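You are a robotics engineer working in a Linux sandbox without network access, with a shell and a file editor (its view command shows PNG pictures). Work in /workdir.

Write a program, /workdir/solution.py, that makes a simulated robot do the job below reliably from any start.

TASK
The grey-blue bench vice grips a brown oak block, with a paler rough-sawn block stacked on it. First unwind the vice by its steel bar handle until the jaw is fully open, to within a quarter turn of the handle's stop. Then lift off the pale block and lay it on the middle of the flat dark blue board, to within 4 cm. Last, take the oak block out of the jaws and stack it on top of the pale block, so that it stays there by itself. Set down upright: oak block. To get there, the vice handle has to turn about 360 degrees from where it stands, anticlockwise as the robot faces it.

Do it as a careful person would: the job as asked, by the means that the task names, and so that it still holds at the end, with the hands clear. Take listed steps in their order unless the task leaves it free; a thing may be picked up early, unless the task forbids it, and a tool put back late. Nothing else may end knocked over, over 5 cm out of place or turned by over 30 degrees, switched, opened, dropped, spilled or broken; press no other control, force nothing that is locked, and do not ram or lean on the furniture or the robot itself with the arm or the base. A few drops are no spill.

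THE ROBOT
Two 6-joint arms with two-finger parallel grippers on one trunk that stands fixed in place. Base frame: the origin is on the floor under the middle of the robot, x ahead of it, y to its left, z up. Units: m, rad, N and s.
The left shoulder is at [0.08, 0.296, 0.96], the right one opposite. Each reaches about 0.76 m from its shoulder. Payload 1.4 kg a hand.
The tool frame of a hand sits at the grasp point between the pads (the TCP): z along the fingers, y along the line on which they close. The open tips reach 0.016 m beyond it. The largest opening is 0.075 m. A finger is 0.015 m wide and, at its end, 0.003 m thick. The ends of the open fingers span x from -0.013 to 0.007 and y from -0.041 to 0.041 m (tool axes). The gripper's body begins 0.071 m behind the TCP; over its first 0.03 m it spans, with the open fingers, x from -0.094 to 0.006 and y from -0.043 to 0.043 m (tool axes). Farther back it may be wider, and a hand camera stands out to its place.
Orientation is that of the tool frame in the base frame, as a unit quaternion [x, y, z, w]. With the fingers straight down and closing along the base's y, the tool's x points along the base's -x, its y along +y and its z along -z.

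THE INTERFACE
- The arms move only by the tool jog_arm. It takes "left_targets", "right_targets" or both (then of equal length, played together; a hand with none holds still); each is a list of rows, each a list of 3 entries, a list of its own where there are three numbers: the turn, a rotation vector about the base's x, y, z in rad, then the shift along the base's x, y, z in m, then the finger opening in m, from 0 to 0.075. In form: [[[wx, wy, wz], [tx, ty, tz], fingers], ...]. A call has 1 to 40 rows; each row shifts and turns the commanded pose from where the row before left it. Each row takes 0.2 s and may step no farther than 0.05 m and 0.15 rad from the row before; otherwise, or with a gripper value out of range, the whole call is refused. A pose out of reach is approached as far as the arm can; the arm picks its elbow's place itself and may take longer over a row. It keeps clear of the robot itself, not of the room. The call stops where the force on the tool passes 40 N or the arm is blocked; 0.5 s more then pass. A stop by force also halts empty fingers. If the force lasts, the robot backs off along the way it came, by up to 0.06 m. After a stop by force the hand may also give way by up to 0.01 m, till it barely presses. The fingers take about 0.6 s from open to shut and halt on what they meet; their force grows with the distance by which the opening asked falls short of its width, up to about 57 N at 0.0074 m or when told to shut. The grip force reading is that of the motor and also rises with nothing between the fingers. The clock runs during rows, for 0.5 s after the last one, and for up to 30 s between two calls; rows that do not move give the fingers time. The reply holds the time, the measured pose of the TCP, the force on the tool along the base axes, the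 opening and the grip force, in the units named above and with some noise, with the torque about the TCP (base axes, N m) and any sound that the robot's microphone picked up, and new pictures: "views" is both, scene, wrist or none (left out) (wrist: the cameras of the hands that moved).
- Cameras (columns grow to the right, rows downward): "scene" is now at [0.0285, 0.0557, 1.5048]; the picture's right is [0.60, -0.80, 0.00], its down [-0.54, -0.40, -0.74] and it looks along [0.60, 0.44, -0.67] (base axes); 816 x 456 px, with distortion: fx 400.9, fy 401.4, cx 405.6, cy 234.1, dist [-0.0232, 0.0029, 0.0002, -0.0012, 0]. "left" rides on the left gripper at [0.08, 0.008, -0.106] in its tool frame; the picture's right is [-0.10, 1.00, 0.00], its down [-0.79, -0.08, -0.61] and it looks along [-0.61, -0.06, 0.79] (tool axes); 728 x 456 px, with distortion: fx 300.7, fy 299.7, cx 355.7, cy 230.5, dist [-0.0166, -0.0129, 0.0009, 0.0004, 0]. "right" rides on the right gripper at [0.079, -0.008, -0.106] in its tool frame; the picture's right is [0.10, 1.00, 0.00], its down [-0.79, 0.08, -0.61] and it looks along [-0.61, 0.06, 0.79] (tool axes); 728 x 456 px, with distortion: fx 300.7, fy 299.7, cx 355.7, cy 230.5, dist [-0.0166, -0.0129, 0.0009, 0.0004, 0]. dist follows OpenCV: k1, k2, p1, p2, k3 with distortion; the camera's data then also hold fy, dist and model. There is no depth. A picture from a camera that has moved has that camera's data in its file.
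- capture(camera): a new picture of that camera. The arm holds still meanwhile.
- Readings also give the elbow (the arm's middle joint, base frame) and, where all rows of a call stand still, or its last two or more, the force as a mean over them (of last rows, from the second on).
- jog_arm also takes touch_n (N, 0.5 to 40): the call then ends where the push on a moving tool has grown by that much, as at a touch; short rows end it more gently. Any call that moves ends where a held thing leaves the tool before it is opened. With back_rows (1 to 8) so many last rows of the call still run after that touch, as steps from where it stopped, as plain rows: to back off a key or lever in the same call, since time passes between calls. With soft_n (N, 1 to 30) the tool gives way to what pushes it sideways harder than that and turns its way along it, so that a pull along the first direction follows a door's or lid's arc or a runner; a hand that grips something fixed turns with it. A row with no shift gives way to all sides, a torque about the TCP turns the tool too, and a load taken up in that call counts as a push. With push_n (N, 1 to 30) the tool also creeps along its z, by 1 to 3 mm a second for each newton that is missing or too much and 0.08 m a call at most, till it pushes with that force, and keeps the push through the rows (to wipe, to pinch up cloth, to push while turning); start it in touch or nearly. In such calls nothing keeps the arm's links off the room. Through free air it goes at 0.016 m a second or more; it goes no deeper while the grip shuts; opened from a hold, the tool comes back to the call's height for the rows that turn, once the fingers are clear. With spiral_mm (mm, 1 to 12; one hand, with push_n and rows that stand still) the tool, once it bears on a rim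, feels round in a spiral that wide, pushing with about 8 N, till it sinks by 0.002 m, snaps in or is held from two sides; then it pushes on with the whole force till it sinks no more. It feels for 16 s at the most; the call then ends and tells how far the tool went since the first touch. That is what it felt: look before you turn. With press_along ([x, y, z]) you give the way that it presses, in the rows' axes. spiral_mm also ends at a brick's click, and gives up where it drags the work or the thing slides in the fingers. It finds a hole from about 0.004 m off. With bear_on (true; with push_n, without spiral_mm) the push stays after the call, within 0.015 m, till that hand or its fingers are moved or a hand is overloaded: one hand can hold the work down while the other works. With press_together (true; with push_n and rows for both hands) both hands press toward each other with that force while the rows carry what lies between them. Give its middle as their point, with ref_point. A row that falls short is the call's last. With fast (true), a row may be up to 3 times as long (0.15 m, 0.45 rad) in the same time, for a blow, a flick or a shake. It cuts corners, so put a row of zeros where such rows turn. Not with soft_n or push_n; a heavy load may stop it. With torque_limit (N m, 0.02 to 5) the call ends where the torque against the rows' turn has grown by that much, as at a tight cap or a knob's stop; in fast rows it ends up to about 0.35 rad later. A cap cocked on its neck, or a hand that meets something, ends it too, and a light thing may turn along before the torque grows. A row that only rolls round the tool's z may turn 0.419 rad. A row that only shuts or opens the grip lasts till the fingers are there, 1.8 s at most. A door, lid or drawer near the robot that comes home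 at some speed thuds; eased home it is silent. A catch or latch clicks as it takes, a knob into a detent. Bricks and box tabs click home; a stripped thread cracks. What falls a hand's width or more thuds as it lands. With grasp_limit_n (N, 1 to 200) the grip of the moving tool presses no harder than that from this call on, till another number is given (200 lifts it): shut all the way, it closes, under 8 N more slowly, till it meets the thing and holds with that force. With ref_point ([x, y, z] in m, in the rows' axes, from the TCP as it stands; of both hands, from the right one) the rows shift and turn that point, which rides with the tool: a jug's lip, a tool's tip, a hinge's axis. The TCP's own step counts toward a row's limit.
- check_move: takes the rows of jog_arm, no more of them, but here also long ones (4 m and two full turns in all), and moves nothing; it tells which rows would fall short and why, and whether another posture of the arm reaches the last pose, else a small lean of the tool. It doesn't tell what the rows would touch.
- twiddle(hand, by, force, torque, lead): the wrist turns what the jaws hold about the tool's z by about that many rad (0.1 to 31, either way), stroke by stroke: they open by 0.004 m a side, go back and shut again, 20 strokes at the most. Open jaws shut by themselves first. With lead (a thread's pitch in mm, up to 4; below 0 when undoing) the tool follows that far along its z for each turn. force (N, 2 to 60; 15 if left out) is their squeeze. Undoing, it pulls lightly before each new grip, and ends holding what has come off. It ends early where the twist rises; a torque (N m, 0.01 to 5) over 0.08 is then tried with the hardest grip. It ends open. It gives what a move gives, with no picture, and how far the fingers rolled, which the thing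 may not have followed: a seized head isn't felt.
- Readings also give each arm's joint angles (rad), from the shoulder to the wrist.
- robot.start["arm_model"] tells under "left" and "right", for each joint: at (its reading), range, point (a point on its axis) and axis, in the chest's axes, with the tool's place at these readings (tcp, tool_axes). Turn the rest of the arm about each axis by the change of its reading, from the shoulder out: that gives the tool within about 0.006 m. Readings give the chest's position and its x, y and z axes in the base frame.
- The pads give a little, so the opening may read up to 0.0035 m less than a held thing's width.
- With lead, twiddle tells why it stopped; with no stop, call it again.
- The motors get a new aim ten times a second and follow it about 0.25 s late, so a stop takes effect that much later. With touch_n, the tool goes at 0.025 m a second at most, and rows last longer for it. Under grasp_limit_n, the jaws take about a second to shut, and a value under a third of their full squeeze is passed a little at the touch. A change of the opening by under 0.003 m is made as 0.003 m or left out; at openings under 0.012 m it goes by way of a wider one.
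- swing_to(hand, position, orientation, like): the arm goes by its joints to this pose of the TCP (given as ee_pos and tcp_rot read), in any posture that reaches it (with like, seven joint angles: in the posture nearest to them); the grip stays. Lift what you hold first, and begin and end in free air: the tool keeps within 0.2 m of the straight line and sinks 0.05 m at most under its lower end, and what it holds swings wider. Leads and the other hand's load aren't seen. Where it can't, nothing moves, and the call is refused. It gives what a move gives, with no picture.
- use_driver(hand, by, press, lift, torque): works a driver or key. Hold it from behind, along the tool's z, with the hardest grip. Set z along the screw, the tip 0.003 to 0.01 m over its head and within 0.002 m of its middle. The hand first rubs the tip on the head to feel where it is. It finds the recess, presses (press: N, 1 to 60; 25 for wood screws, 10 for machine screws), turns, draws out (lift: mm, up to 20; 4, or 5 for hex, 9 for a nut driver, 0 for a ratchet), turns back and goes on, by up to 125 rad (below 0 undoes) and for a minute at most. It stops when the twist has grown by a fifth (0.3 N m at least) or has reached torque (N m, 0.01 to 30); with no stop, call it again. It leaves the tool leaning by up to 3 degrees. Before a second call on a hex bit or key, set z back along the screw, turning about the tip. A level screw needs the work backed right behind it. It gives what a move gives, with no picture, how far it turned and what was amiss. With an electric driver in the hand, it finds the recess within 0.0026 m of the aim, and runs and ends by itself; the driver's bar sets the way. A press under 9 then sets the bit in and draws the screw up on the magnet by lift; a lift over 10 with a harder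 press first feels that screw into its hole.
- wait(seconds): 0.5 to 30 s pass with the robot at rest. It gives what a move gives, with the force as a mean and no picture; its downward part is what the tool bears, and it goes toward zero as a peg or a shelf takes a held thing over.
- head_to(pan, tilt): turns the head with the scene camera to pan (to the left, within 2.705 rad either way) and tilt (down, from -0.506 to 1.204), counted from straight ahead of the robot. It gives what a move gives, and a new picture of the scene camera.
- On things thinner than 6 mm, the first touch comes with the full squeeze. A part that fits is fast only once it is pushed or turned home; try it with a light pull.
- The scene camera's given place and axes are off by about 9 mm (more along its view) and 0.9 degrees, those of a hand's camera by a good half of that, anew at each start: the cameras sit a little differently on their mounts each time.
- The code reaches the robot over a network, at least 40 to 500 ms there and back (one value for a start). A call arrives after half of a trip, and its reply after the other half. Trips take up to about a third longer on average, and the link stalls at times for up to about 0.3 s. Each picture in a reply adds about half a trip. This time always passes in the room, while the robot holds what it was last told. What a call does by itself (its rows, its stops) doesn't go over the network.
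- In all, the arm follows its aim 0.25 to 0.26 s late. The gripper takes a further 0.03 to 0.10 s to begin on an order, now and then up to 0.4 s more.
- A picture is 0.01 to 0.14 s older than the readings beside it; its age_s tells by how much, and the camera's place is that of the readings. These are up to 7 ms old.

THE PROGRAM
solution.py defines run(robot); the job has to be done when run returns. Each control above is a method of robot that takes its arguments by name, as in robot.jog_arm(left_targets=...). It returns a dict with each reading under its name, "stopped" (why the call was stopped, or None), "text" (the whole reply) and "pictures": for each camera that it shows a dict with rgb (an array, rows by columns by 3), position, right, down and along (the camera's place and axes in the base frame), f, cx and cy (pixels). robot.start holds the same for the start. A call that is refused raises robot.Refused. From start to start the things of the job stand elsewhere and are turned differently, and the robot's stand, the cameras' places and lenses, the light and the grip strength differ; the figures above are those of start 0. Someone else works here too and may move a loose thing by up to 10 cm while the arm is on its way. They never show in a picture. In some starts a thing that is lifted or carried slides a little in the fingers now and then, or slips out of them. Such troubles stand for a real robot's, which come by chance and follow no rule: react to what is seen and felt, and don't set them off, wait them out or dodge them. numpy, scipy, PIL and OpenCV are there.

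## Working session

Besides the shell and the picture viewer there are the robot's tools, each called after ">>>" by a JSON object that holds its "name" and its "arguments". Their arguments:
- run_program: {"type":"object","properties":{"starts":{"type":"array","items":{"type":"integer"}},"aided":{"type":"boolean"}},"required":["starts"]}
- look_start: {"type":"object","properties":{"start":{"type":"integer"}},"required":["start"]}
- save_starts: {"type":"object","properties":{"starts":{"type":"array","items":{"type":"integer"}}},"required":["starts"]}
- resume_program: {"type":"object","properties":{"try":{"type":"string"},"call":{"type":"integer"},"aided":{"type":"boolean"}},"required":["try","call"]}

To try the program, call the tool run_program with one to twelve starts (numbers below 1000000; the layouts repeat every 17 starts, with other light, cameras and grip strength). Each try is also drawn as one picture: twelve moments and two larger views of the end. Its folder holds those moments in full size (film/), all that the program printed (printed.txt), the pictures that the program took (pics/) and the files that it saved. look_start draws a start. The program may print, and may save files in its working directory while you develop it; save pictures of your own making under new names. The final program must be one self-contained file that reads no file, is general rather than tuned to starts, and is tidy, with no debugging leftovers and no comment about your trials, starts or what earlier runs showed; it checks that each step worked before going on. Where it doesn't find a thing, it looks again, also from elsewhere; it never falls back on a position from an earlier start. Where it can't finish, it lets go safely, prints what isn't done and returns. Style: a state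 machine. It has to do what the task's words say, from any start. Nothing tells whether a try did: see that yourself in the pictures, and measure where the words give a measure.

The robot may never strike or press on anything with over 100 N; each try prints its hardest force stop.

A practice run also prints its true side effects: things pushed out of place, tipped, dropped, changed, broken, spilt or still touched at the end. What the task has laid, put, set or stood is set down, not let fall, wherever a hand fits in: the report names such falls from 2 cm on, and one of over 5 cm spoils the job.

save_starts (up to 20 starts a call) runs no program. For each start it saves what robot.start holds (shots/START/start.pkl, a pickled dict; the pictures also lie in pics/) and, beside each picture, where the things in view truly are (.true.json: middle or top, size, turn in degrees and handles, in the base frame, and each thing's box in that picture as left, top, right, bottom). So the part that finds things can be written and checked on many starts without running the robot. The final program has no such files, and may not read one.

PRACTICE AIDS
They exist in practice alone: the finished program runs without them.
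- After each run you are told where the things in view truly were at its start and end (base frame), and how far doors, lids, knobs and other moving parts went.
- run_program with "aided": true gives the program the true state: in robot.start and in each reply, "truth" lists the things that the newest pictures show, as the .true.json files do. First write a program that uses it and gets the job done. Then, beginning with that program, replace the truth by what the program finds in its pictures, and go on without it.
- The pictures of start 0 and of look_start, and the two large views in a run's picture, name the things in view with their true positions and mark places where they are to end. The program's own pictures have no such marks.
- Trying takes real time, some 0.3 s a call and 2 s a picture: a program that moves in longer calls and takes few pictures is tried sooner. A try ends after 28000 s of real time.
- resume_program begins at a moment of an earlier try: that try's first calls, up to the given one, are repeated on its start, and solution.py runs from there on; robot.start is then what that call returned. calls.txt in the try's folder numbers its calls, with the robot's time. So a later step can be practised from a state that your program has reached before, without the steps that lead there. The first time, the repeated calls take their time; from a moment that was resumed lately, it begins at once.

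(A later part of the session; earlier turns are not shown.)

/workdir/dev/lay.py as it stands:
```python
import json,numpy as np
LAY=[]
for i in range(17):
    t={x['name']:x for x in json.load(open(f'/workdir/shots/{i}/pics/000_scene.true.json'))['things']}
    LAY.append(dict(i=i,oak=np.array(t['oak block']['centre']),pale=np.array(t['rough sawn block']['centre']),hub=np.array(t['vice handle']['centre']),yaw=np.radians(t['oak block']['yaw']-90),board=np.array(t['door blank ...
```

```bash
cd /workdir; python dev/show.py 15_62 102 140 | cut -c1-200 | grep -v tilted_guesses | head -110
```

```text
 #102 capture assess
 truth pale[0.644, 0.443, 0.941]y82t0 oak[0.667, 0.306, 0.931]y-166t106 board[0.641, 0.419, 0.909]y-164t0 h0.8
 fit v15 search board [0.660 0.419 0.888] y15.2 t0.2 -true=[20 1 -21] moved=[0 0 0] [0.1 0.1 -0.2] found=0.85 col=0.56 n=123 merit=0.45
 fit v15 search oak [0.692 0.306 0.902] y13.2 t90.3 -true=[26 0 -28] moved=[0 2 0] [0.3 0.1 3.2] found=0.55 col=0.97 n=106 merit=0.26  (+22 next ['0.22', '0.19'])
 fit v15 search oak [0.682 0.305 0.913] y13.0 t105.0 -true=[16 -1 -18] moved=[1 1 0] [0.2 -0.5 -0.2] found=0.95 col=0.97 n=107 merit=0.77  (+6 next ['0.77', '0.74'])
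 fit v15 search pale [0.663 0.443 0.921] y-8.0 t0.3 -true=[19 0 -19] moved=[3 24 1] [0.3 0.1 -7.9] found=0.94 col=0.72 n=103 merit=0.62
 -> PICK cpu=23.1 turned=360 slant=360 lbias=[-10 -1 26][0.9 -3.8 -1.7] rbias=[-2 2 10][-1.9 2 1.6]
 MOVE oak left aside d=0.050 h=0.000 pitch=0 goal=[0.608 0.451 0.979] y52
== PICK
 #103 pick/travel/_arm_run l n=22 t=297.9 p=[0.577 0.263 0.965] e=[0 -3 -3] [0 1 0] w=0.074 F=[-5.8, 1.5, -1.0] m=92
 #104 capture pick/take_bearings
 fit v16 take_bearings moved=[-4 -2 0] [0.5 0.9 1.9] found=0.54 col=0.63 n=589 merit=0.21
 fit v16 <lambda> oak [0.670 0.303 0.946] y13.1 t107.2 -true=[3 -2 15] moved=[0 0 0] [1.5 0 0] found=0.93 col=0.93 n=122 merit=0.73
 fit v16 <lambda> oak [0.671 0.303 0.945] y12.6 t106.4 -true=[5 -2 15] moved=[1 0 0] [0.8 -0.2 -0.5] found=0.91 col=0.93 n=122 merit=0.69
 #105 pick/move/_arm_run l n=4 t=303.0 p=[0.633 0.288 0.962] e=[-1 -5 0] [0 0 0] w=0.074 F=[-12.1, 2.8, -2.8] m=56
 #106 settle/hold/_arm_run l n=2 t=304.2 p=[0.636 0.291 0.964] e=[2 -1 2] [0 0 0] w=0.074 F=[1.3, -0.1, 1.1] m=56
 #107 settle/hold/_arm_run l n=2 t=305.4 p=[0.633 0.293 0.957] e=[0 1 -5] [0 1 0] w=0.074 F=[5.7, -1.4, 0.5] m=56
 #108 settle/hold/_arm_run l n=2 t=306.5 p=[0.633 0.293 0.959] e=[-1 0 -3] [0 0 0] w=0.074 F=[0.4, -1.6, -1.2] m=56
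 #109 capture pick/take_bearings
 fit v17 take_bearings moved=[0 5 3] [-1.1 0.3 0.3] found=0.55 col=0.69 n=395 merit=0.23
 fit v17 <lambda> oak [0.669 0.307 0.945] y13.8 t107.1 -true=[2 2 15] moved=[0 0 1] [1 -0.3 0.3] found=0.87 col=0.83 n=155 merit=0.61
 fit v17 <lambda> oak [0.669 0.307 0.945] y13.7 t106.9 -true=[2 2 14] moved=[0 0 1] [0.9 -0.2 0.3] found=0.88 col=0.84 n=154 merit=0.63
 #110 pick/move/_arm_run l n=1 t=310.6 p=[0.633 0.295 0.959] e=[0 2 -3] [0 0 0] w=0.074 F=[4.4, -1.3, -1.0] m=56
 #111 settle/hold/_arm_run l n=2 t=311.8 p=[0.632 0.293 0.965] e=[-2 0 2] [0 0 0] w=0.074 F=[0.9, -0.3, -1.6] m=56
 #112 settle/hold/_arm_run l n=2 t=312.9 p=[0.633 0.292 0.965] e=[-1 0 2] [0 0 0] w=0.074 F=[-3.3, 0.5, -1.0] m=56
 #113 settle/hold/_arm_run l n=2 t=314.0 p=[0.636 0.293 0.965] e=[2 0 3] [0 -1 0] w=0.074 F=[0.8, 0.0, 2.0] m=56
 #114 grip/move/_arm_run l n=5 t=315.7 p=[0.642 0.290 0.930] e=[8 -2 13] [-1 -4 0] w=0.074 F=[-0.7, 0.6, 5.0] m=76
 #115 settle/hold/_arm_run l n=2 t=316.8 p=[0.636 0.293 0.925] e=[3 0 8] [0 -1 0] w=0.074 F=[-5.4, 0.9, 2.0] m=76
 #116 settle/hold/_arm_run l n=2 t=317.9 p=[0.636 0.291 0.924] e=[2 -2 7] [0 -1 0] w=0.074 F=[-2.8, 2.0, 4.4] m=76
 #117 settle/hold/_arm_run l n=2 t=319.0 p=[0.636 0.293 0.924] e=[2 1 7] [0 -1 0] w=0.074 F=[-1.8, -0.7, 6.5] m=76
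 #118 pick/grip/relax l n=1 t=319.9 p=[0.636 0.291 0.926] e=[0 -3 2] [0 0 0] w=0.074 F=[-2.8, 1.6, -0.3] m=76
 #119 grip/hold/_arm_run l n=1 t=321.6 p=[0.636 0.290 0.926] e=[0 -3 2] [0 0 0] w=0.069 F=[-2.4, 0.0, -0.5] m=76
 #120 lift/hold/_arm_run l n=4 t=323.1 p=[0.636 0.291 0.927] e=[0 -2 3] [0 0 0] w=0.069 F=[-7.4, 1.6, -5.6] m=76
 #121 lift/move/_arm_run l n=6 t=325.0 p=[0.635 0.291 0.947] e=[-1 -2 -6] [0 1 0] w=0.069 F=[-0.4, 0.4, -7.0] m=63
 -> CARRY cpu=8.0 turned=360 slant=360 lbias=[-15 0 29][2.9 -2.9 0.8] rbias=[-2 2 10][-1.9 2 1.6]
== CARRY
 #122 carry/_arm_run l n=2 t=326.3 p=[0.635 0.292 0.948] e=[-1 -1 -6] [0 1 0] w=0.069 F=[-0.3, -0.2, -5.1] m=63
 #123 carry/_arm_run l n=21 t=331.3 p=[0.606 0.347 1.011] e=[37 -73 2] [50 33 -16] w=0.069 F=[8.7, 0.3, -1.8] m=70
 #124 carry/_arm_run l n=20 t=336.0 p=[0.569 0.418 1.008] e=[1 -2 -1] [0 0 0] w=0.069 F=[-0.2, -0.7, -0.8] m=70
 #125 capture carry
 truth pale[0.644, 0.443, 0.941]y82t0 oak[0.604, 0.445, 1.023]y-129t1 board[0.641, 0.419, 0.909]y-164t0 h0.8
 fit v18 see_held oak [0.617 0.442 1.008] y50.3 t0.9 -true=[13 -2 -14] moved=[8 -7 1] [-0.2 -1.3 -1.5] found=0.92 col=0.92 n=90 merit=0.69
 -> PLACE cpu=0.9 turned=360 slant=360 lbias=[-15 0 29][2.9 -2.9 0.8] rbias=[-2 2 10][-1.9 2 1.6]
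== PLACE
 #126 place/move/_arm_run l n=2 t=338.0 p=[0.562 0.424 1.004] e=[1 -1 -5] [0 1 0] w=0.069 F=[4.8, 0.7, -6.5] m=72
 #127 settle/hold/_arm_run l n=2 t=339.1 p=[0.560 0.425 1.011] e=[-1 0 2] [0 0 0] w=0.069 F=[2.9, 0.9, -5.4] m=72
 #128 place/_arm_run l n=8 t=341.4 p=[0.561 0.425 0.990] e=[0 0 11] [1 -2 0] w=0.069 F=[-1.0, -1.3, 0.8] m=63
 #129 set_down/hold/_arm_run l n=5 t=343.2 p=[0.560 0.426 0.989] e=[-1 1 10] [1 -2 0] w=0.069 F=[3.0, 0.3, -0.9] m=63
 #130 set_down/move/_arm_run l n=3 t=344.5 p=[0.560 0.426 0.988] e=[-1 0 17] [1 -3 0] w=0.069 F=[-2.0, 0.0, 5.0] m=58
 #131 capture place
 truth pale[0.645, 0.443, 0.941]y82t0 oak[0.594, 0.454, 1.008]y-127t4 board[0.641, 0.419, 0.909]y-164t0 h0.8
 fit v19 see_held oak [0.617 0.458 0.980] y52.0 t0.1 -true=[24 4 -28] moved=[10 6 1] [0.1 -0.1 -0.1] found=0.89 col=0.95 n=88 merit=0.65
 fit v19 see_held oak [0.619 0.459 0.979] y52.0 t0.5 -true=[26 6 -29] moved=[-1 -1 0] [0.3 -0.4 0] found=0.89 col=0.95 n=90 merit=0.66
 #132 place/let_go/relax l n=1 t=346.4 p=[0.560 0.424 0.989] e=[0 -2 1] [0 0 0] w=0.069 F=[3.3, 1.0, -1.6] m=54
 #133 let_go/hold/_arm_run l n=1 t=347.6 p=[0.559 0.424 0.992] e=[-1 -2 4] [0 -1 0] w=0.075 F=[1.0, 2.0, 0.6] m=54
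 #134 place/let_go l n=8 t=349.9 p=[0.484 0.405 0.992] e=[1 0 6] [0 -2 0] w=0.075 F=[3.5, -1.2, -1.5] m=37
 -> ASSESS cpu=0.8 turned=360 slant=360 lbias=[-15 0 29][2.9 -2.9 0.8] rbias=[-2 2 10][-1.9 2 1.6]
== ASSESS
 #135 park/travel/_arm_run l n=22 t=356.4 p=[0.22 0.581 1.238] e=[1 -1 -4] [-1 0 0] w=0.075 F=[1.7, -2.2, -4.5] m=77
 #136 capture assess
 truth pale[0.544, 0.505, 0.931]y114t34 oak[0.387, 0.547, 0.922]y-116t90 board[0.641, 0.419, 0.909]y-164t0 h0.8
 fit v20 search board [0.660 0.419 0.888] y15.4 t0.2 -true=[20 1 -21] moved=[0 0 0] [0.1 0.2 0.2] found=0.82 col=0.74 n=107 merit=0.48
 fit v20 search oak [0.687 0.712 0.902] y49.3 t89.8 -true=[301 166 -19] moved=[2 -2 0] [-0.2 0 -0.7] found=0.56 col=0.53 n=98 merit=0.18  (+24 next ['0.17', '0.15'])
 fit v20 search pale [0.693 0.634 0.902] y138.9 t0.1 -true=[149 129 -28] moved=[2 -3 0] [0 -0.1 -1.1] found=0.59 col=0.68 n=69 merit=0.22  (+12 next ['0.16', '0.14'])
 fit v20 search pale [0.55 0.494 0.925] y23.6 t57.1 -true=[6 -10 -6] moved=[0 0 0] [0.1 0 0] found=0.78 col=0.68 n=98 merit=0.42  (+1 next ['0.36'])
 fit v20 search oak [0.687 0.712 0.902] y49.3 t89.8 -true=[301 166 -19] moved=[2 -2 0] [-0.2 0 -0.7] found=0.56 col=0.53 n=98 merit=0.18  (+23 next ['0.17', '0.15'])
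 #137 head_to <genexpr>/face_bench/look
 fit v21 search oak [0.685 0.712 0.902] y47.8 t89.8 -true=[298 165 -19] moved=[0 -3 0] [-0.3 0 -2.2] found=0.52 col=0.52 n=98 merit=0.16  (+22 next ['0.14', '0.14'])
 #138 head_to <genexpr>/face_bench/look
 fit v22 search oak [0.516 0.209 0.903] y134.5 t90.5 -true=[129 -338 -19] moved=[8 1 0] [-0.2 0.5 -5.5] found=0.48 col=0.73 n=116 merit=0.16  (+22 next ['0.15', '0.14'])
 #139 head_to find/face_bench/look
assess: the oak piece is not to be seen
 -> RECOVER cpu=61.7 turned=360 slant=360 lbias=[-15 0 29][2.9 -2.9 0.8] rbias=[-2 2 10][-1.9 2 1.6]
== RECOVER
 -> ASSESS cpu=0.0 turned=360 slant=360 lbias=[-15 0 29][2.9 -2.9 0.8] rbias=[-2 2 10][-1.9 2 1.6]
== ASSESS
 #140 capture assess
 fit v24 search board [0.661 0.42 0.888] y15.5 t0.3 -true=[20 1 -21] moved=[0 0 0] [0.2 0.2 0.1] found=0.82 col=0.77 n=110 merit=0.49
 fit v24 search oak [0.687 0.712 0.902] y49.3 t89.8 -true=[300 165 -19] moved=[2 -3 0] [-0.2 -0.1 -0.7] found=0.56 col=0.53 n=98 merit=0.18  (+22 next ['0.16', '0.14'])
 fit v24 search pale [0.550 0.494 0.925] y23.7 t32.8 -true=[6 -10 -6] moved=[0 0 0] [0.1 0.1 0.1] found=0.78 col=0.68 n=98 merit=0.42
 fit v24 search oak [0.687 0.712 0.902] y49.3 t89.8 -true=[300 165 -19] moved=[2 -3 0] [-0.2 -0.1 -0.7] found=0.56 col=0.53 n=98 merit=0.18  (+22 next ['0.16', '0.14'])
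```

View /workdir/runs/015_start62/film.png

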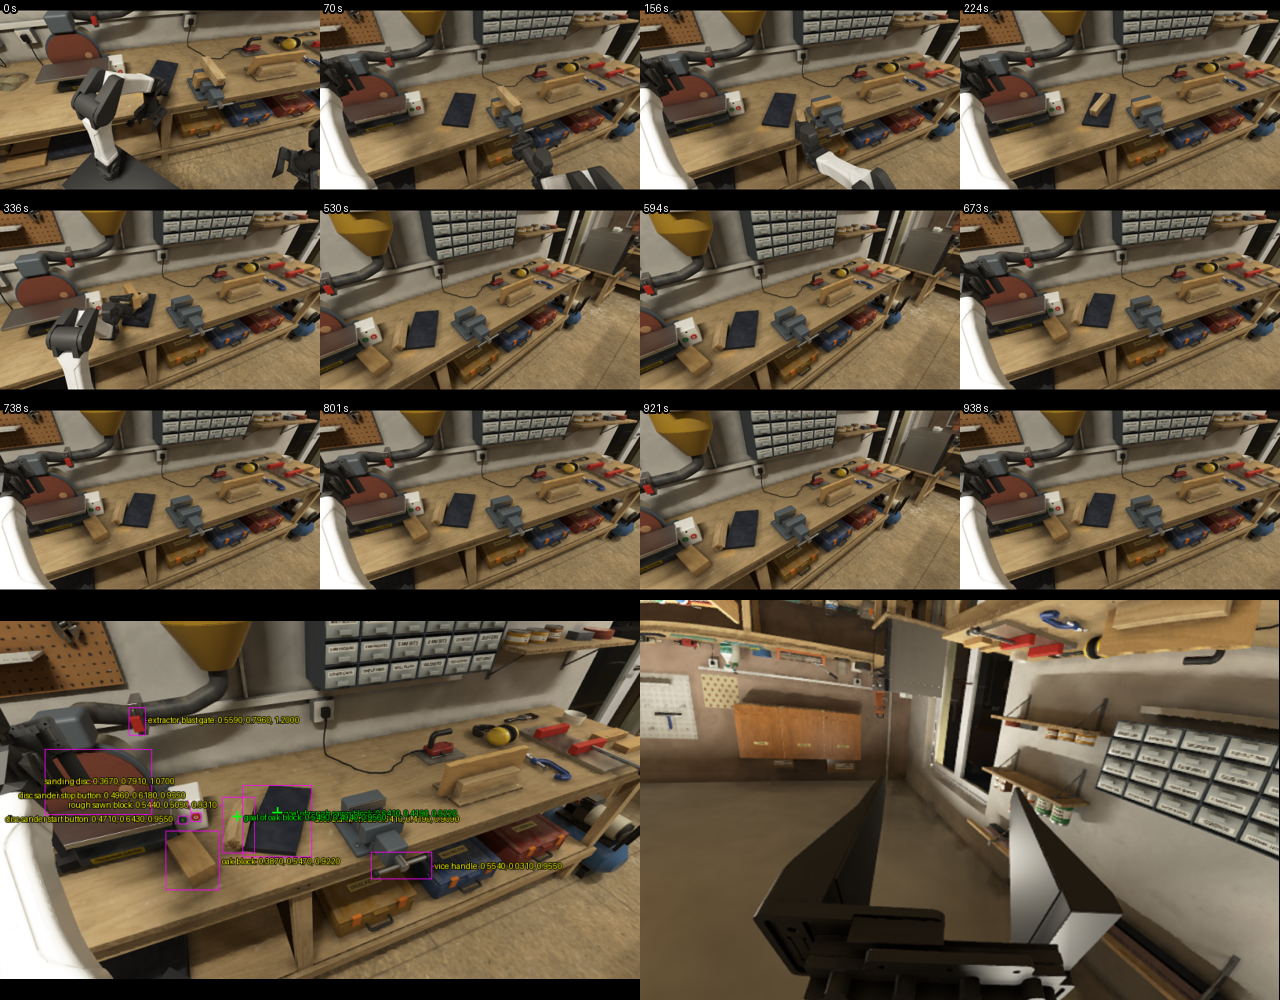

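```bash
cd /workdir; cat src/2_shapes.py; cat dev/drops.py; cat dev/inject.py; cat dev/ed.py
```

```text
# ---------------------------------------------------------------- shapes of the things and of the robot

@dataclass(frozen=True)
class Solid:
    """A box; with rod set, a cylinder along its x axis; with a wire, just the outline through those points."""
    frame: np.ndarray
    half: np.ndarray
    colour: str = ""
    bevel: float = 0.0
    rod: bool = False
    wire: tuple = ()

    def moved(self, T):
        return replace(self, frame=T @ self.frame)

    def planes(self, grow=0.0):
        normals = np.concatenate([turn_of(self.frame).T, -turn_of(self.frame).T])
        return np.c_[normals, -normals @ place_of(self.frame) - np.tile(self.half, 2) - grow]

    def corners(self, grow=0.0):
        return apply(self.frame, np.array(list(product((1, -1), repeat=3))) * (self.half + grow))

    def distance(self, points):
        beyond = np.abs((points - place_of(self.frame)) @ turn_of(self.frame)) - self.half
        return np.linalg.norm(np.maximum(beyond, 0), axis=-1) + np.minimum(beyond.max(-1), 0)


def box(x, y, z, colour="", bevel=0.0):
    limits = np.array([x, y, z], float)
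    return Solid(pose(limits.mean(1)), np.ptp(limits, axis=1) / 2, colour, bevel)


def rod(frame, start, end, radius, colour):
    return Solid(frame @ pose(((start + end) / 2, 0, 0)), np.array([abs(end - start) / 2, radius, radius]), colour,
                 rod=True)


def moved(solids, T):
    return [solid.moved(T) for solid in solids]


# The loose things, each about its own middle with its length along x.
SHAPES = {"pale": Solid(pose(), np.array([0.09, 0.0225, 0.0225]), "pale"),
          "oak": Solid(pose(), np.array([0.08, 0.0225, 0.035]), "oak"),
          "board": Solid(pose(), np.array([0.15, 0.075, 0.0095]), "navy")}
WEIGHTS = {"pale": 2.0, "oak": 3.3}
SUPPORTS = {"pale": "board", "oak": "pale"}

# The vice's frame lies on the bench under the gripped block, with x along the screw, away from the handle.
SCREW_HEIGHT, BAR_OUT, HUB_WIDTH, LEAD = 0.055, 0.1485, 0.026, 0.009
SEATS = {"oak": flat((0.0, 0.0, 0.095), np.pi / 2), "pale": pose((0.0, 0.0, 0.1525))}
BENCH_HEIGHT, BENCH_EDGE = 0.9, -0.085
BENCH = box((BENCH_EDGE, 0.6), (-1.2, 1.2), (-0.04, 0.0), "wood")
# The arms keep to the strip of bench round the vice; the wall and the tools to either side are kept clear of.
STRIP = np.array([(BENCH_EDGE, 0.55), (-0.3, 0.42)])
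OFF_LIMITS = (box((0.1, 0.6), (0.42, 1.2), (0.0, 0.2)), box((0.18, 0.6), (0.42, 1.2), (0.0, 0.8)),
              box((-0.02, 0.6), (-1.2, -0.3), (0.0, 0.17)), box((0.55, 0.7), (-1.2, 1.2), (0.0, 1.0)))
TRUNK = (box((-0.12, 0.06), (-0.1, 0.1), (0.0, 1.65)), box((-0.12, 0.14), (-0.4, 0.4), (0.84, 0.9)))


def jaw_travel(turned):
    return LEAD * turned / (2 * np.pi)


def vice_body(turned):
    """Foot, bed, fixed jaw, sliding jaw and nut after unwinding by this angle."""
    out = jaw_travel(turned)
    return [box((-0.061, 0.1215), (-0.071, 0.071), (0.0, 0.0165), "blue", 0.0055),
            box((-0.067, 0.11), (-0.0455, 0.0455), (0.0165, 0.0595), "blue", 0.005),
            box((0.026, 0.0775), (-0.06, 0.06), (0.0595, 0.1135), "blue", 0.006),
            box((-0.062 - out, -0.027 - out), (-0.06, 0.06), (0.0595, 0.1145), "blue", 0.0055),
            box((-0.1265 - out, -0.0625 - out), (-0.03, 0.03), (0.029, 0.0885), "blue", 0.005)]


def vice_handle(turned, slant):
    """Hub, bar and end caps; slant is the bar's angle from level, anticlockwise as seen from the front."""
    hub = pose((-BAR_OUT - jaw_travel(turned), 0, SCREW_HEIGHT), about(0, -slant))
    bar = hub @ flat((0, 0, 0), np.pi / 2)
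    return [rod(hub, -0.0138, 0.022, 0.0133, "steel"), rod(bar, -0.07, 0.07, 0.0057, "steel"),
            rod(bar, -0.081, -0.069, 0.0096, "black"), rod(bar, 0.069, 0.081, 0.0096, "black")]


def finger_corners(width, sign):
    outline = [(0.007, 0.016, 0.003), (-0.008, 0.016, 0.003), (0.007, -0.066, 0.03), (-0.075, -0.066, 0.03)]
    return np.array([(x, sign * (width / 2 + y), z) for x, z, thick in outline for y in (0.0, thick)])


FINGER_WIRE = np.array([(-0.038, 0.0, -0.026), (-0.0075, 0.0, 0.0155), (0.005, 0.0, 0.016), (0.005, 0.0026, 0.016),
                        (0.005, 0.0074, -0.0106), (0.005, 0.025, -0.0527), (0.005, 0.025, -0.062)])


def finger_wires(width):
    """The outlines of the two fingers, as the hand's own camera sees them."""
    wires = [(FINGER_WIRE + (0, width / 2, 0)) * (1, sign, 1) for sign in (1, -1)]
    return [Solid(pose(), np.zeros(3), "black", wire=tuple(wire)) for wire in wires]


def hand_balls(width):
    """Spheres (x, y, z, radius) in the tool frame that fill the fingers, the gripper's body and its camera."""
    finger = [(0.005, 0.002, 0.014), (-0.006, 0.002, 0.014), (0.005, 0.002, -0.004), (0.005, 0.008, -0.004),
              (-0.022, 0.004, -0.006), (0.005, 0.002, -0.025), (0.005, 0.015, -0.025), (-0.04, 0.006, -0.026),
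              (0.005, 0.002, -0.045), (0.005, 0.022, -0.045), (0.005, 0.002, -0.064), (0.005, 0.029, -0.064),
              (-0.06, 0.015, -0.045), (-0.045, 0.029, -0.064), (-0.092, 0.002, -0.06), (-0.092, 0.025, -0.064)]
    balls = [(x, sign * (width / 2 + y), z, 0.002) for x, y, z in finger for sign in (1, -1)]
    balls += [(x, y, -0.076, 0.011) for x in (-0.004, -0.025, -0.045, -0.083) for y in (-0.033, -0.011, 0.011, 0.033)]
    balls += [(-0.044, 0, z, 0.032) for z in (-0.11, -0.14, -0.17)]
    balls += [(x, 0, -0.117, 0.006) for x in (0.0, 0.02, 0.04, 0.06)] + [(0.088, 0, -0.118, 0.019)]
    return np.array(balls)


# Spheres and boxes of the upper arm, the forearm and the wrist link, each in its own frame.
LINK_BALLS = (np.array([(0, 0, z, 0.045) for z in (0.09, 0.17, 0.264)]),
              np.array([(-0.06, 0, z, 0.04) for z in (0.04, 0.1, 0.16, 0.245)]),
              np.array([(0, 0, 0.03, 0.035), (-0.06, 0, 0.074, 0.04)]))
LINK_BOXES = (box((-0.04, 0.04), (-0.05, 0.05), (-0.06, 0.3)), box((-0.095, 0.035), (-0.05, 0.05), (-0.04, 0.09)),
              box((-0.09, -0.03), (-0.035, 0.035), (0.09, 0.28)), box((-0.09, 0.03), (-0.04, 0.04), (-0.03, 0.11)))
GRIPPER_BOXES = (box((-0.094, 0.007), (-0.045, 0.045), (-0.09, -0.066)),
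                 box((-0.076, -0.012), (-0.032, 0.032), (-0.2, -0.09)),
                 box((0.072, 0.104), (-0.022, 0.022), (-0.134, -0.102)))


def hand_outlines(tool, width, grow):
    """Corners of convex pieces that cover the fingers and the front of the gripper."""
    around = grow * np.concatenate([np.eye(3), -np.eye(3)])
    fingers = [(finger_corners(width, sign)[:, None] + around).reshape(-1, 3) for sign in (1, -1)]
    return [apply(tool, corners) for corners in fingers + [GRIPPER_BOXES[0].corners(grow)]]


def arm_solids(side, tool):
    upper, fore, link = forward(side, backward(side, tool)[0])[1]
    links = [solid.moved(frame) for solid, frame in zip(LINK_BOXES, (upper, fore, fore, link))]
    return links + moved(GRIPPER_BOXES, tool)

import sys; sys.path.insert(0,'/workdir/dev')
from common import *
def drop_views():
    out=[]
    for st in (34,35,38,40,41,43,46,47):
        L=load(f'10_{st}'); seen=set()
        for k,V in enumerate(L['views']):
            if V['camera']=='scene' and V['state']=='ASSESS':
                key=tuple(np.round(np.r_[V['truth']['oak']['centre'],V['truth']['pale']['centre']],2))
                if key not in seen: seen.add(key); out.append((st,k,V))
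    return out
if __name__=='__main__':
    for st,k,V in drop_views():
        t=V['truth']; print(st,k,'pale',t['pale']['centre'],t['pale']['yaw'],t['pale']['tilt'],'oak',t['oak']['centre'],t['oak']['yaw'],t['oak']['tilt'])
    print(t['oak'])


# ================================================================ dev only: injected drops
_run1 = Arm.run
_DROPS = {"n": 0}
def _arm_run(self, aims, **kw):
    names = [f.name for f in _tb.extract_stack()]
    if names[-2] == "carry":
        j = _JOB[0]; key = (j.move.name, j.move.purpose)
        rnd = _DROPS.setdefault("rnd", np.random.default_rng(int(abs(j.world.vice[0, 3]) * 1e7)))
        n = _DROPS.get(j.move.name, 0)
        if n < _MOST[j.move.name] and len(aims) > 3 and rnd.random() < (0.3 if len(aims) < 12 else 1.0):
            _DROPS[j.move.name] = n + 1
            k = max(1, int(len(aims) * rnd.random()))
            _run1(self, aims[:k], **kw)
            print(f"   INJECT {key} at {k}/{len(aims)} block at {place_of(self.tool @ inverse(j.move.held))}")
            self.weight = 0.0
            self.follow([self.aim], opening=OPEN); j.move.width = 0.02
            raise Trouble("injected drop")
    return _run1(self, aims, **kw)
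Arm.run = _arm_run
_MOST = {"pale": 0, "oak": 1}
_run2 = run
def run(robot):
    _DROPS.clear(); _run2(robot)
def sub(path,a,b):
    path='/workdir/src/'+{'1':'1_geom','2':'2_shapes','3':'3_vision','4':'4_world','5':'5_arm','6':'6_plan','7':'7_job'}[path]+'.py' if len(path)==1 else path
    s=open(path).read(); assert s.count(a)==1,(path,s.count(a),a); open(path,'w').write(s.replace(a,b))
def between(path,a,b,new):
    path='/workdir/src/'+{'1':'1_geom','2':'2_shapes','3':'3_vision','4':'4_world','5':'5_arm','6':'6_plan','7':'7_job'}[path]+'.py' if len(path)==1 else path
    s=open(path).read(); assert s.count(a)==1,(path,s.count(a),a); i=s.index(a); j=s.index(b,i+1) if b else len(s)
    open(path,'w').write(s[:i]+new+s[j:])
```

```bash
cd /workdir; cat src/1_geom.py; cat src/5_arm.py
```

```text
"""Unwind a bench vice, lay the pale block on the dark board and stack the oak block on it."""
from dataclasses import dataclass, replace
from enum import Enum, auto
from functools import cached_property, partial
from itertools import product

import cv2
import numpy as np
from scipy.optimize import least_squares
from scipy.spatial.transform import Rotation

rad = np.radians
UP = np.array([0.0, 0.0, 1.0])


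# ---------------------------------------------------------------- poses (4 x 4 matrices, also in stacks)

def unit(v):
    return v / np.maximum(np.linalg.norm(v, axis=-1, keepdims=True), 1e-12)


def pose(position=(0.0, 0.0, 0.0), rotation=np.eye(3)):
    position = np.asarray(position, float)
    out = np.zeros(np.broadcast_shapes(position.shape[:-1], rotation.shape[:-2]) + (4, 4))
    out[..., :3, :3], out[..., :3, 3], out[..., 3, 3] = rotation, position, 1.0
    return out


def place_of(T):
    return T[..., :3, 3]


def turn_of(T):
    return T[..., :3, :3]


def inverse(T):
    back = np.swapaxes(turn_of(T), -1, -2)
    return pose(-(back @ place_of(T)[..., None])[..., 0], back)


def apply(T, points):
    """Points (n, 3) carried by one pose or by each of a stack of poses."""
    return np.asarray(points, float) @ np.swapaxes(turn_of(T), -1, -2) + place_of(T)[..., None, :]


def shifted(T, step):
    return pose(place_of(T) + step, turn_of(T))


def about(axis, angle):
    """Rotation matrices about x (0), y (1) or z (2)."""
    angle = np.asarray(angle, float)
    i, j = (axis + 1) % 3, (axis + 2) % 3
    out = np.zeros(angle.shape + (3, 3))
    out[..., axis, axis] = 1.0
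    out[..., i, i] = out[..., j, j] = np.cos(angle)
    out[..., j, i], out[..., i, j] = np.sin(angle), -np.sin(angle)
    return out


def spin(vector):
    return Rotation.from_rotvec(vector).as_matrix()


def spin_between(first, second):
    """Rotation vector that takes the orientation of the first pose to that of the second."""
    return Rotation.from_matrix(turn_of(second) @ np.swapaxes(turn_of(first), -1, -2)).as_rotvec()


def heading(T):
    return np.arctan2(T[..., 1, 0], T[..., 0, 0])


def flat(position, yaw):
    return pose(position, about(2, yaw))


def pointing(yaw, pitch, roll=0.0):
    """Tool orientation with the fingers toward yaw, pitched down; at roll 0 they close level."""
    return about(2, yaw) @ about(1, np.pi / 2 + np.asarray(pitch)) @ about(2, roll)


def twist(steps, pivot):
    """Motions that turn by steps[3:] about the pivot and shift by steps[:3]."""
    turns = spin(steps[..., 3:])
    return pose(steps[..., :3] + pivot - turns @ pivot, turns)


def nudged(T, step):
    """Poses shifted by step[:3] and turned about their own origins by step[3:]."""
    return pose(place_of(T) + step[:3], spin(step[3:]) @ turn_of(T))


def step_between(first, second):
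    return np.r_[place_of(second) - place_of(first), spin_between(first, second)]


def line(start, end, step=0.02, turn=0.1):
    """Evenly spaced poses from just after start to end."""
    shift, vector = place_of(end) - place_of(start), spin_between(start, end)
    count = max(1, int(np.ceil(max(np.linalg.norm(shift) / step, np.linalg.norm(vector) / turn))))
    share = np.arange(1, count + 1)[:, None] / count
    return pose(place_of(start) + share * shift, spin(share * vector) @ turn_of(start))


def polyline(poses, step=0.02, turn=0.1):
    return np.concatenate([line(a, b, step, turn) for a, b in zip(poses, poses[1:])])


# ---------------------------------------------------------------- the arms

ARM_BASE = {"left": np.array([0.06, 0.3, 0.96]), "right": np.array([0.06, -0.3, 0.96])}
SHOULDER_OUT, UPPER_ARM, WRIST_LINK = 0.02, 0.264, 0.074
FOREARM = np.array([-0.06, 0.0, 0.245])
WRIST_TO_TCP = np.array([0.044, 0.0, 0.1663])
JOINT_LOW = np.array([-2.58, -1.535, 0.035, -1.535, -1.47, -2.059])
JOINT_HIGH = np.array([2.58, 2.059, 3.054, 1.535, 1.47, 2.059])
# Within these angles the elbow stays bent and no joint meets its end.
EASY = (JOINT_LOW + (0.04, 0.04, 0.51, 0.04, 0.04, 0.04), JOINT_HIGH - 0.04)
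OPEN = 0.075


def forward(side, q):
    """Tool pose, and the frames of upper arm, forearm and wrist link, at joint angles q."""
    swivel = about(2, q[..., 0])
    upper = pose(ARM_BASE[side] + SHOULDER_OUT * swivel[..., 0], swivel @ about(1, q[..., 1]))
    fore = upper @ pose((0, 0, UPPER_ARM), about(1, q[..., 2]))
    link = fore @ pose(FOREARM, about(1, q[..., 3]))
    wrist = link @ pose((0, 0, WRIST_LINK), about(0, q[..., 4]) @ about(2, q[..., 5]))
    return wrist @ pose(WRIST_TO_TCP), (upper, fore, link)


def backward(side, T):
    """Joint angles for tool poses, and how far (m) they are inside the arm's reach and joint ranges."""
    wrist = place_of(T) - turn_of(T) @ WRIST_TO_TCP - ARM_BASE[side]
    swivel = np.arctan2(wrist[..., 1], wrist[..., 0])
    m = about(2, -swivel) @ turn_of(T)
    pitch = np.arctan2(m[..., 0, 2], m[..., 2, 2])
    out = np.hypot(wrist[..., 0], wrist[..., 1]) - SHOULDER_OUT - WRIST_LINK * np.sin(pitch)
    up = wrist[..., 2] - WRIST_LINK * np.cos(pitch)
    span, fore = np.hypot(out, up), np.linalg.norm(FOREARM)
    bend = np.arccos(np.clip((span ** 2 - UPPER_ARM ** 2 - fore ** 2) / (2 * UPPER_ARM * fore), -1, 1))
    shoulder = np.arctan2(out, up) - np.arctan2(fore * np.sin(bend), UPPER_ARM + fore * np.cos(bend))
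    elbow = bend - np.arctan2(FOREARM[0], FOREARM[2])
    q = np.stack([swivel, shoulder, elbow, (pitch - shoulder - elbow + np.pi) % (2 * np.pi) - np.pi,
                  np.arcsin(np.clip(-m[..., 1, 2], -1, 1)), np.arctan2(m[..., 1, 0], m[..., 1, 1])], -1)
    room = np.minimum(q - JOINT_LOW, JOINT_HIGH - q).min(-1)
    return q, np.minimum(UPPER_ARM + fore - span, 0.15 * room)


def leaning(side, tool, near=None):
    """Easy joint angles for a tool pose; where it has none, the tool keeps its place and leans, from angles near."""
    q = backward(side, tool)[0]
    if np.array_equal(q, np.clip(q, *EASY)):
        return q
    near, weights = np.clip(q if near is None else near, *EASY), np.repeat([1.0, 0.02], 3)
    miss = lambda angles: np.r_[weights * step_between(forward(side, angles)[0], tool), 0.001 * (angles - near)]
    return least_squares(miss, near, bounds=EASY, method="dogbox", max_nfev=30).x



# ---------------------------------------------------------------- driving the arms

STIFFNESS = np.array([80.0, 80.0, 80.0, 10.0, 10.0, 10.0])
FRICTION = np.array([0.003, 0.009, 0.005, 0.007, 0.006, 0.004])
PARKED = {"left": np.array([1.1, -0.35, 1.35, 0.9, 0.0, 0.0]), "right": np.array([-0.4, -0.35, 1.35, 0.9, 0.0, 0.0])}


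class Trouble(Exception):
    """A step did not work."""


class Link:
    """The robot and its latest readings."""

    def __init__(self, robot):
        self.robot, self.readings = robot, dict(robot.start)
        self.fingers = {side: Fit(pose()) for side in ARM_BASE}

    def call(self, control, **arguments):
        try:
            reply = getattr(self.robot, control)(**arguments)
        except self.robot.Refused as refusal:
            raise Trouble(f"{control} was refused: {refusal}") from refusal
        self.readings.update(reply)
        return reply

    def tool(self, side):
        return pose(self.readings[f"{side}_ee_pos"], Rotation.from_quat(self.readings[f"{side}_tcp_rot"]).as_matrix())

    def width(self, side):
        return self.readings[f"{side}_width"]

    def find_fingers(self, side, picture):
        """A hand's camera sits a little off its given place; where it sees the open fingers tells by how much."""
        view, tool = View(picture), self.tool(side)
        wires = moved(finger_wires(self.width(side)), tool)
        seen = fit(view, wires, view.eye, np.full(6, 0.006), blurs=(12, 6, 3), tries=4)
        if seen.found > max(0.6, self.fingers[side].found):
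            self.fingers[side] = replace(seen, motion=inverse(tool) @ seen.motion @ tool)

    def view(self, camera, picture=None):
        picture = picture or self.call("capture", camera=camera)["pictures"][camera]
        if camera != "scene":
            tool, width = self.tool(camera), self.width(camera)
            if self.fingers[camera].found < 0.85 and width > OPEN - 0.005:
                self.find_fingers(camera, picture)
            correction = tool @ inverse(tool @ self.fingers[camera].motion)
            return View(picture, hand_outlines(tool, width, 0.0015), correction)
        screens = []
        for side in ARM_BASE:
            screens += hand_outlines(self.tool(side), self.width(side), 0.008)
            screens += [solid.corners(0.003) for solid in arm_solids(side, self.tool(side))]
        return View(picture, screens)


class Arm:
    """One arm, driven by poses among the things as they are seen.

    bias is how far its readings lie from that. The soft joints are commanded ahead by lead to overcome their
    friction, and braced against the weight that the hand bears at load_point; trim takes out what error remains.
    """

    def __init__(self, link, side):
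        self.link, self.side = link, side
        self.bias, self.opening, self.weight, self.load_point = np.zeros(6), OPEN, 0.0, np.zeros(3)
        self.sighted = self.adrift = self.sunk = False
        self.anchor()

    @property
    def tool(self):
        return nudged(self.link.tool(self.side), -self.bias)

    @property
    def width(self):
        return self.link.width(self.side)

    def joints(self, aims):
        return backward(self.side, shifted(aims, self.bias[:3]))

    def leaned(self, aim):
        return leaning(self.side, shifted(aim, self.bias[:3]))

    def at_joints(self, q):
        return shifted(forward(self.side, q)[0], -self.bias[:3])

    def anchor(self):
        """After a stop the robot counts its rows from where the hand is."""
        self.command, self.aim = self.link.tool(self.side), self.tool
        self.lead, self.trim = np.zeros(6), np.zeros(6)

    def come_to(self):
        """The hand moves on a little after a stop; once it is free, it shows where the command has stayed."""
        if self.adrift:
            self.anchor()
            self.adrift = False

    def rebias(self, bias):
        self.aim, self.bias = nudged(nudged(self.aim, self.bias), -bias), bias

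    def lead_on(self, step):
        self.lead = np.clip(self.lead + 3.0 * step, -FRICTION, FRICTION)
        return self.lead

    def commands(self, aims, weights):
        leads = [self.lead_on(step) for step in np.diff(self.joints(np.array([self.aim, *aims]))[0], axis=0)]
        q = [backward(self.side, self.command)[0]]
        for tool in nudged(aims, self.bias + self.trim):
            q.append(leaning(self.side, tool, q[-1]))
        q = np.array(q[1:]) + leads
        height = lambda angles: apply(forward(self.side, angles)[0], [self.load_point])[..., 0, 2]
        lever = (height(q[:, None] + 1e-4 * np.eye(6)) - height(q)[:, None]) / 1e-4
        return forward(self.side, np.clip(q + weights[:, None] * lever / STIFFNESS, JOINT_LOW, JOINT_HIGH))[0]

    def follow(self, aims, opening=None, weight=None, **limits):
        """Run through these poses; returns why the robot stopped short, or None."""
        aims, self.sunk = np.array([self.aim] * (4 if self.sunk else 0) + list(aims)), False
        weights = np.linspace(self.weight, self.weight if weight is None else weight, len(aims) + 1)[1:]
        commands = polyline([self.command, *self.commands(aims, weights)], 0.045, 0.14)
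        self.aim, self.weight, self.opening = aims[-1], weights[-1], self.opening if opening is None else opening
        for part in np.array_split(commands, -(-len(commands) // 40)):
            steps = [step_between(first, second) for first, second in zip([self.command, *part], part)]
            rows = [[step[3:].tolist(), step[:3].tolist(), self.opening] for step in steps]
            reply = self.link.call("jog_arm", **{f"{self.side}_targets": rows}, **limits)
            self.command = part[-1]
            if reply["stopped"] or "out of reach" in reply["text"]:
                return self.after_stop(reply["stopped"] or "out of reach")
        return None

    def after_stop(self, reason):
        """The reason for a stop, or None if the hand has all but reached its aim.

        Stretched out under a load, the arm lags so far that the robot may take it for blocked and let it sink.
        """
        aim, self.adrift = self.aim, True
        self.anchor()
        short = place_of(aim - self.aim)
        if "blocked" in reason and self.weight and np.linalg.norm(short[:2]) < 0.025:
            self.command, self.sunk = nudged(aim, self.bias), True
        elif reason != "out of reach" or np.linalg.norm(short) > 0.025:
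            return reason
        self.aim = aim
        return None

    def run(self, aims, **changes):
        stopped = self.follow(aims, **changes)
        if stopped:
            raise Trouble(f"the {self.side} arm stopped: {stopped}")

    def move(self, aim, step=0.015, **changes):
        self.run(line(self.aim, aim, step, 5 * step), **changes)

    def hold(self, rows=1, **changes):
        self.run([self.aim] * rows, **changes)

    def settle(self, tolerance=0.003):
        """Trim the command until the readings agree with the aim, unless something holds the hand back."""
        wanted = leaning(self.side, nudged(self.aim, self.bias), backward(self.side, self.command)[0])
        for last in (False, False, False, True):
            read = self.link.tool(self.side)
            error = step_between(read, forward(self.side, wanted)[0])
            if np.linalg.norm(error[:3]) < tolerance and np.linalg.norm(error[3:]) < rad(1.5):
                return True
            if last or self.sunk or -unit(error[:3]) @ self.link.readings[f"{self.side}_ft_force"] > 12.0:
                return False
            most = np.repeat([0.018, rad(3)], 3)
            self.trim = np.clip(self.trim + 0.7 * error, -most, most)
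            self.lead_on((wanted - backward(self.side, read)[0]) / 2)
            self.hold(2)

    def relax(self):
        """Take the strain out of the arm by aiming at where the hand is."""
        self.aim, self.lead, self.trim = self.tool, np.zeros(6), np.zeros(6)
        self.follow([self.aim])

    def grips(self, width):
        return abs(self.width - width) < 0.006
```

```bash
cd /workdir; cat dev/mc_plans.py; cat dev/common.py; ls dev; ls runs | awk -F_ '{print $1}' | uniq -c
```

```text
import sys; sys.path.insert(0,'/workdir/dev')
from plans import *
seed=int(sys.argv[1]); rnd=np.random.default_rng(seed); mode=sys.argv[2]
for i in map(int,sys.argv[3:]):
    w,arms=setup(i)
    t=rnd.normal(size=3)*.006
    for a in arms: a.rebias(np.r_[t+rnd.normal(size=3)*.004,rnd.normal(size=3)*rad(2)])
    note=''
    if mode=='board':
        an=rnd.random()*6.28; r=.05+.05*rnd.random(); w.places['board']=shifted(w.places['board'],np.array([np.cos(an),np.sin(an),0])*r); note=f"board {place_of(w.places['board'])} dist {np.linalg.norm(place_of(w.places['board'])[:2]-(.08,.296)):.3f}"
    out=[]
    for name,purpose in(('pale','lay'),('oak','stack')):
        for k in range(4):
            m=plan_move(w,arms,name,purpose)
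            if m is None: out.append('NONE '+name); break
            g=m.held; sk=np.degrees((heading(m.start)-heading(w.places[name])+np.pi/2)%np.pi-np.pi/2)
            out.append(f"{name}-{m.arm.side[0]}-{m.purpose} d{-g[0,3]*1000:.0f} p{np.degrees(np.arcsin(-g[2,2])):.0f} s{sk:.0f}"); w.places[name]=m.goal
            if m.purpose!='aside': break
        if m is None: break
    print(i,note,' | '.join(out),flush=True)
import sys,time,json,pickle,os; sys.path.insert(0,'/workdir/dev')
from viz import Canvas,sheet
from lay import LAY
from sol import *
np.set_printoptions(precision=3,suppress=True,linewidth=200)
def tool_of(r,h): return pose(r[h+'_ee_pos'],Rotation.from_quat(r[h+'_tcp_rot']).as_matrix())
def screens(r,cam):
    if cam!='scene': return hand_outlines(tool_of(r,cam),r[cam+'_width'],.003)
    return [c for h in ARM_BASE for c in hand_outlines(tool_of(r,h),r[h+'_width'],.008)+[s.corners(.01) for s in arm_solids(h,tool_of(r,h))]]
def start(i): return pickle.load(open(f'/workdir/shots/{i}/start.pkl','rb'))
def true_vice(i): L=LAY[i%17]; return flat(np.r_[L['oak'][:2],.9],L['yaw'])
import glob
def load(n):
    n,st=(str(n).split('_')+['*'])[:2]
    d=glob.glob(f'/workdir/runs/{int(n):03d}_start{st}')[0]; L=pickle.load(open(d+'/log.pkl','rb')); L['dir']=d
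    if 'fingers' not in L['views'][0]:
        if not os.path.exists(d+'/fingers.pkl'):
            r=R(); r.start=start(int(d.split('start')[-1])); k=Link(r)
            for s in ARM_BASE: k.find_fingers(s,r.start['pictures'][s])
            pickle.dump({s:f.__dict__ for s,f in k.fingers.items()},open(d+'/fingers.pkl','wb'))
        for V in L['views']: V['fingers']=pickle.load(open(d+'/fingers.pkl','rb'))
    return L
def picture(V): return dict(V['pic'],rgb=cv2.imdecode(V['jpg'],cv2.IMREAD_COLOR))
class R: pass
def link_of(V):
    r=R(); r.start=V['readings']; return Link(r)
def view_of(V):
    k=link_of(V)
    if V.get('fingers'): k.fingers={s:Fit(**dict(f,found=1.)) for s,f in V['fingers'].items()}
    return k.view(V['camera'],picture(V))
def world_of(V):
    w=World(V["world"]["vice"]); d=dict(V["world"])
    if "slant" in d: d["first_slant"]=d.pop("slant")-d["turned"]
    w.__dict__.update(d); return w
def draw_solid(c,s,col=(0,255,0)):
    from viz import boxedges
    c.edges(boxedges(-s.half,s.half),place_of(s.frame),turn_of(s.frame),col)
def canvas(V,roi=None,k=2):
    p=picture(V); p={k_:(np.array(x) if isinstance(x,list) else x) for k_,x in p.items()}
    if V['camera']!='scene':
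        F=view_of(V).frame; p.update(position=F[:3,3],right=F[:3,0],down=F[:3,1],along=F[:3,2])
    return Canvas(p,roi,k)
__pycache__
bench.pkl
bench_held.py
bench_make.py
bench_run.py
bench_scene.py
blocked.py
build.sh
common.py
dims.py
dims2.py
drops.py
ed.py
ends.py
exp_block.py
fits.py
fric.py
harness.py
inject.py
jbias.py
kin.py
lay.py
lib.py
mc_plans.py
misses.py
plans.py
sheet.py
show.py
sol.py
src_007
src_009
src_010
src_011
tilts.py
viz.py
wire.py
      1 002
      1 003
      1 004
      1 005
      1 006
      6 007
      4 008
     10 009
      8 010
     12 011
      1 012
      3 013
      6 014
      6 015
```

```bash
cd /workdir; for s in $(ls runs | grep '^015' | sed 's/.*start//'); do echo "--- $s"; grep -E "MOVE|INJECT|^[a-z_]+: |The vice is open|Not done" runs/015_start$s/printed.txt | cut -c1-150 | uniq | head -14; done
```

```text
--- 62
   MOVE pale right aside d=0.056 h=0.011 pitch=10 goal=[0.5753 0.2463 0.9027] y29
   MOVE pale left lay d=-0.000 h=0.011 pitch=40 goal=[0.6604 0.4197 0.9207] y0
   MOVE oak left stack d=0.053 h=0.004 pitch=35 goal=[0.6604 0.4196 0.9783] y-0
   INJECT ('oak', 'stack') at 18/20 block at [0.6602 0.3978 1.0137]
carry: injected drop
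   MOVE oak left aside d=0.050 h=0.000 pitch=0 goal=[0.6088 0.4511 0.979 ] y52
assess: the oak piece is not to be seen
Not done: lay the pale block on the board; stack the oak block on it.
--- 65
   MOVE pale left aside d=0.045 h=0.011 pitch=15 goal=[0.4813 0.3382 0.9171] y45
   MOVE pale left lay d=0.025 h=0.004 pitch=40 goal=[0.6566 0.5606 0.9342] y12
   MOVE oak left stack d=0.053 h=0.004 pitch=35 goal=[0.6604 0.5653 0.9917] y12
   INJECT ('oak', 'stack') at 14/25 block at [0.6314 0.423  1.0616]
carry: injected drop
   MOVE oak left stack d=0.053 h=0.004 pitch=40 goal=[0.6605 0.5654 0.9915] y12
The vice is open, the pale block lies on the board and the oak block stands on it.
--- 66
   MOVE pale right aside d=0.056 h=0.011 pitch=10 goal=[0.5881 0.1495 0.9128] y31
   MOVE pale left lay d=0.045 h=0.004 pitch=35 goal=[0.7517 0.3235 0.9327] y6
   MOVE oak left stack d=0.053 h=0.004 pitch=15 goal=[0.7542 0.3244 0.9901] y6
   INJECT ('oak', 'stack') at 2/6 block at [0.7194 0.0212 1.0154]
carry: injected drop
   MOVE oak left stack d=0.053 h=0.004 pitch=15 goal=[0.7541 0.3243 0.9901] y6
The vice is open, the pale block lies on the board and the oak block stands on it.
--- 67
   MOVE pale left aside d=0.045 h=0.004 pitch=25 goal=[0.4852 0.3482 0.9254] y44
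   MOVE pale left lay d=0.056 h=0.004 pitch=35 goal=[0.7406 0.4977 0.9428] y6
   MOVE oak left stack d=0.053 h=0.025 pitch=25 goal=[0.7462 0.5017 1.0008] y6
   INJECT ('oak', 'stack') at 14/23 block at [0.6925 0.4103 1.0603]
carry: injected drop
   MOVE oak left stack d=0.053 h=0.004 pitch=30 goal=[0.7445 0.501  1.001 ] y6
The vice is open, the pale block lies on the board and the oak block stands on it.
--- 68
   MOVE pale right aside d=0.045 h=0.004 pitch=20 goal=[0.3806 0.3737 0.9224] y75
   MOVE pale left lay d=-0.000 h=0.004 pitch=45 goal=[0.6372 0.441  0.9422] y0
   MOVE oak left stack d=0.053 h=0.004 pitch=45 goal=[0.6432 0.4463 1.0001] y1
   INJECT ('oak', 'stack') at 2/20 block at [0.5579 0.2224 1.0835]
carry: injected drop
   MOVE oak left stack d=0.053 h=0.025 pitch=45 goal=[0.643  0.4462 1.0002] y1
pick: the oak block is not where it was
   MOVE oak left stack d=0.053 h=0.025 pitch=45 goal=[0.6429 0.4461 1.0003] y1
The vice is open, the pale block lies on the board and the oak block stands on it.
--- 69
   MOVE pale right aside d=0.045 h=0.004 pitch=20 goal=[0.4136 0.3176 0.9321] y60
   MOVE pale left lay d=0.025 h=0.004 pitch=45 goal=[0.6368 0.5142 0.9489] y18
   MOVE oak left stack d=0.053 h=0.004 pitch=45 goal=[0.6351 0.5152 1.0063] y19
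   INJECT ('oak', 'stack') at 23/26 block at [0.6329 0.485  1.0452]
carry: injected drop
   MOVE oak left aside d=0.060 h=0.000 pitch=0 goal=[0.5882 0.5163 1.0064] y63
   MOVE oak left stack d=-0.000 h=0.025 pitch=25 goal=[0.6357 0.5277 1.0065] y13
The vice is open, the pale block lies on the board and the oak block stands on it.
```

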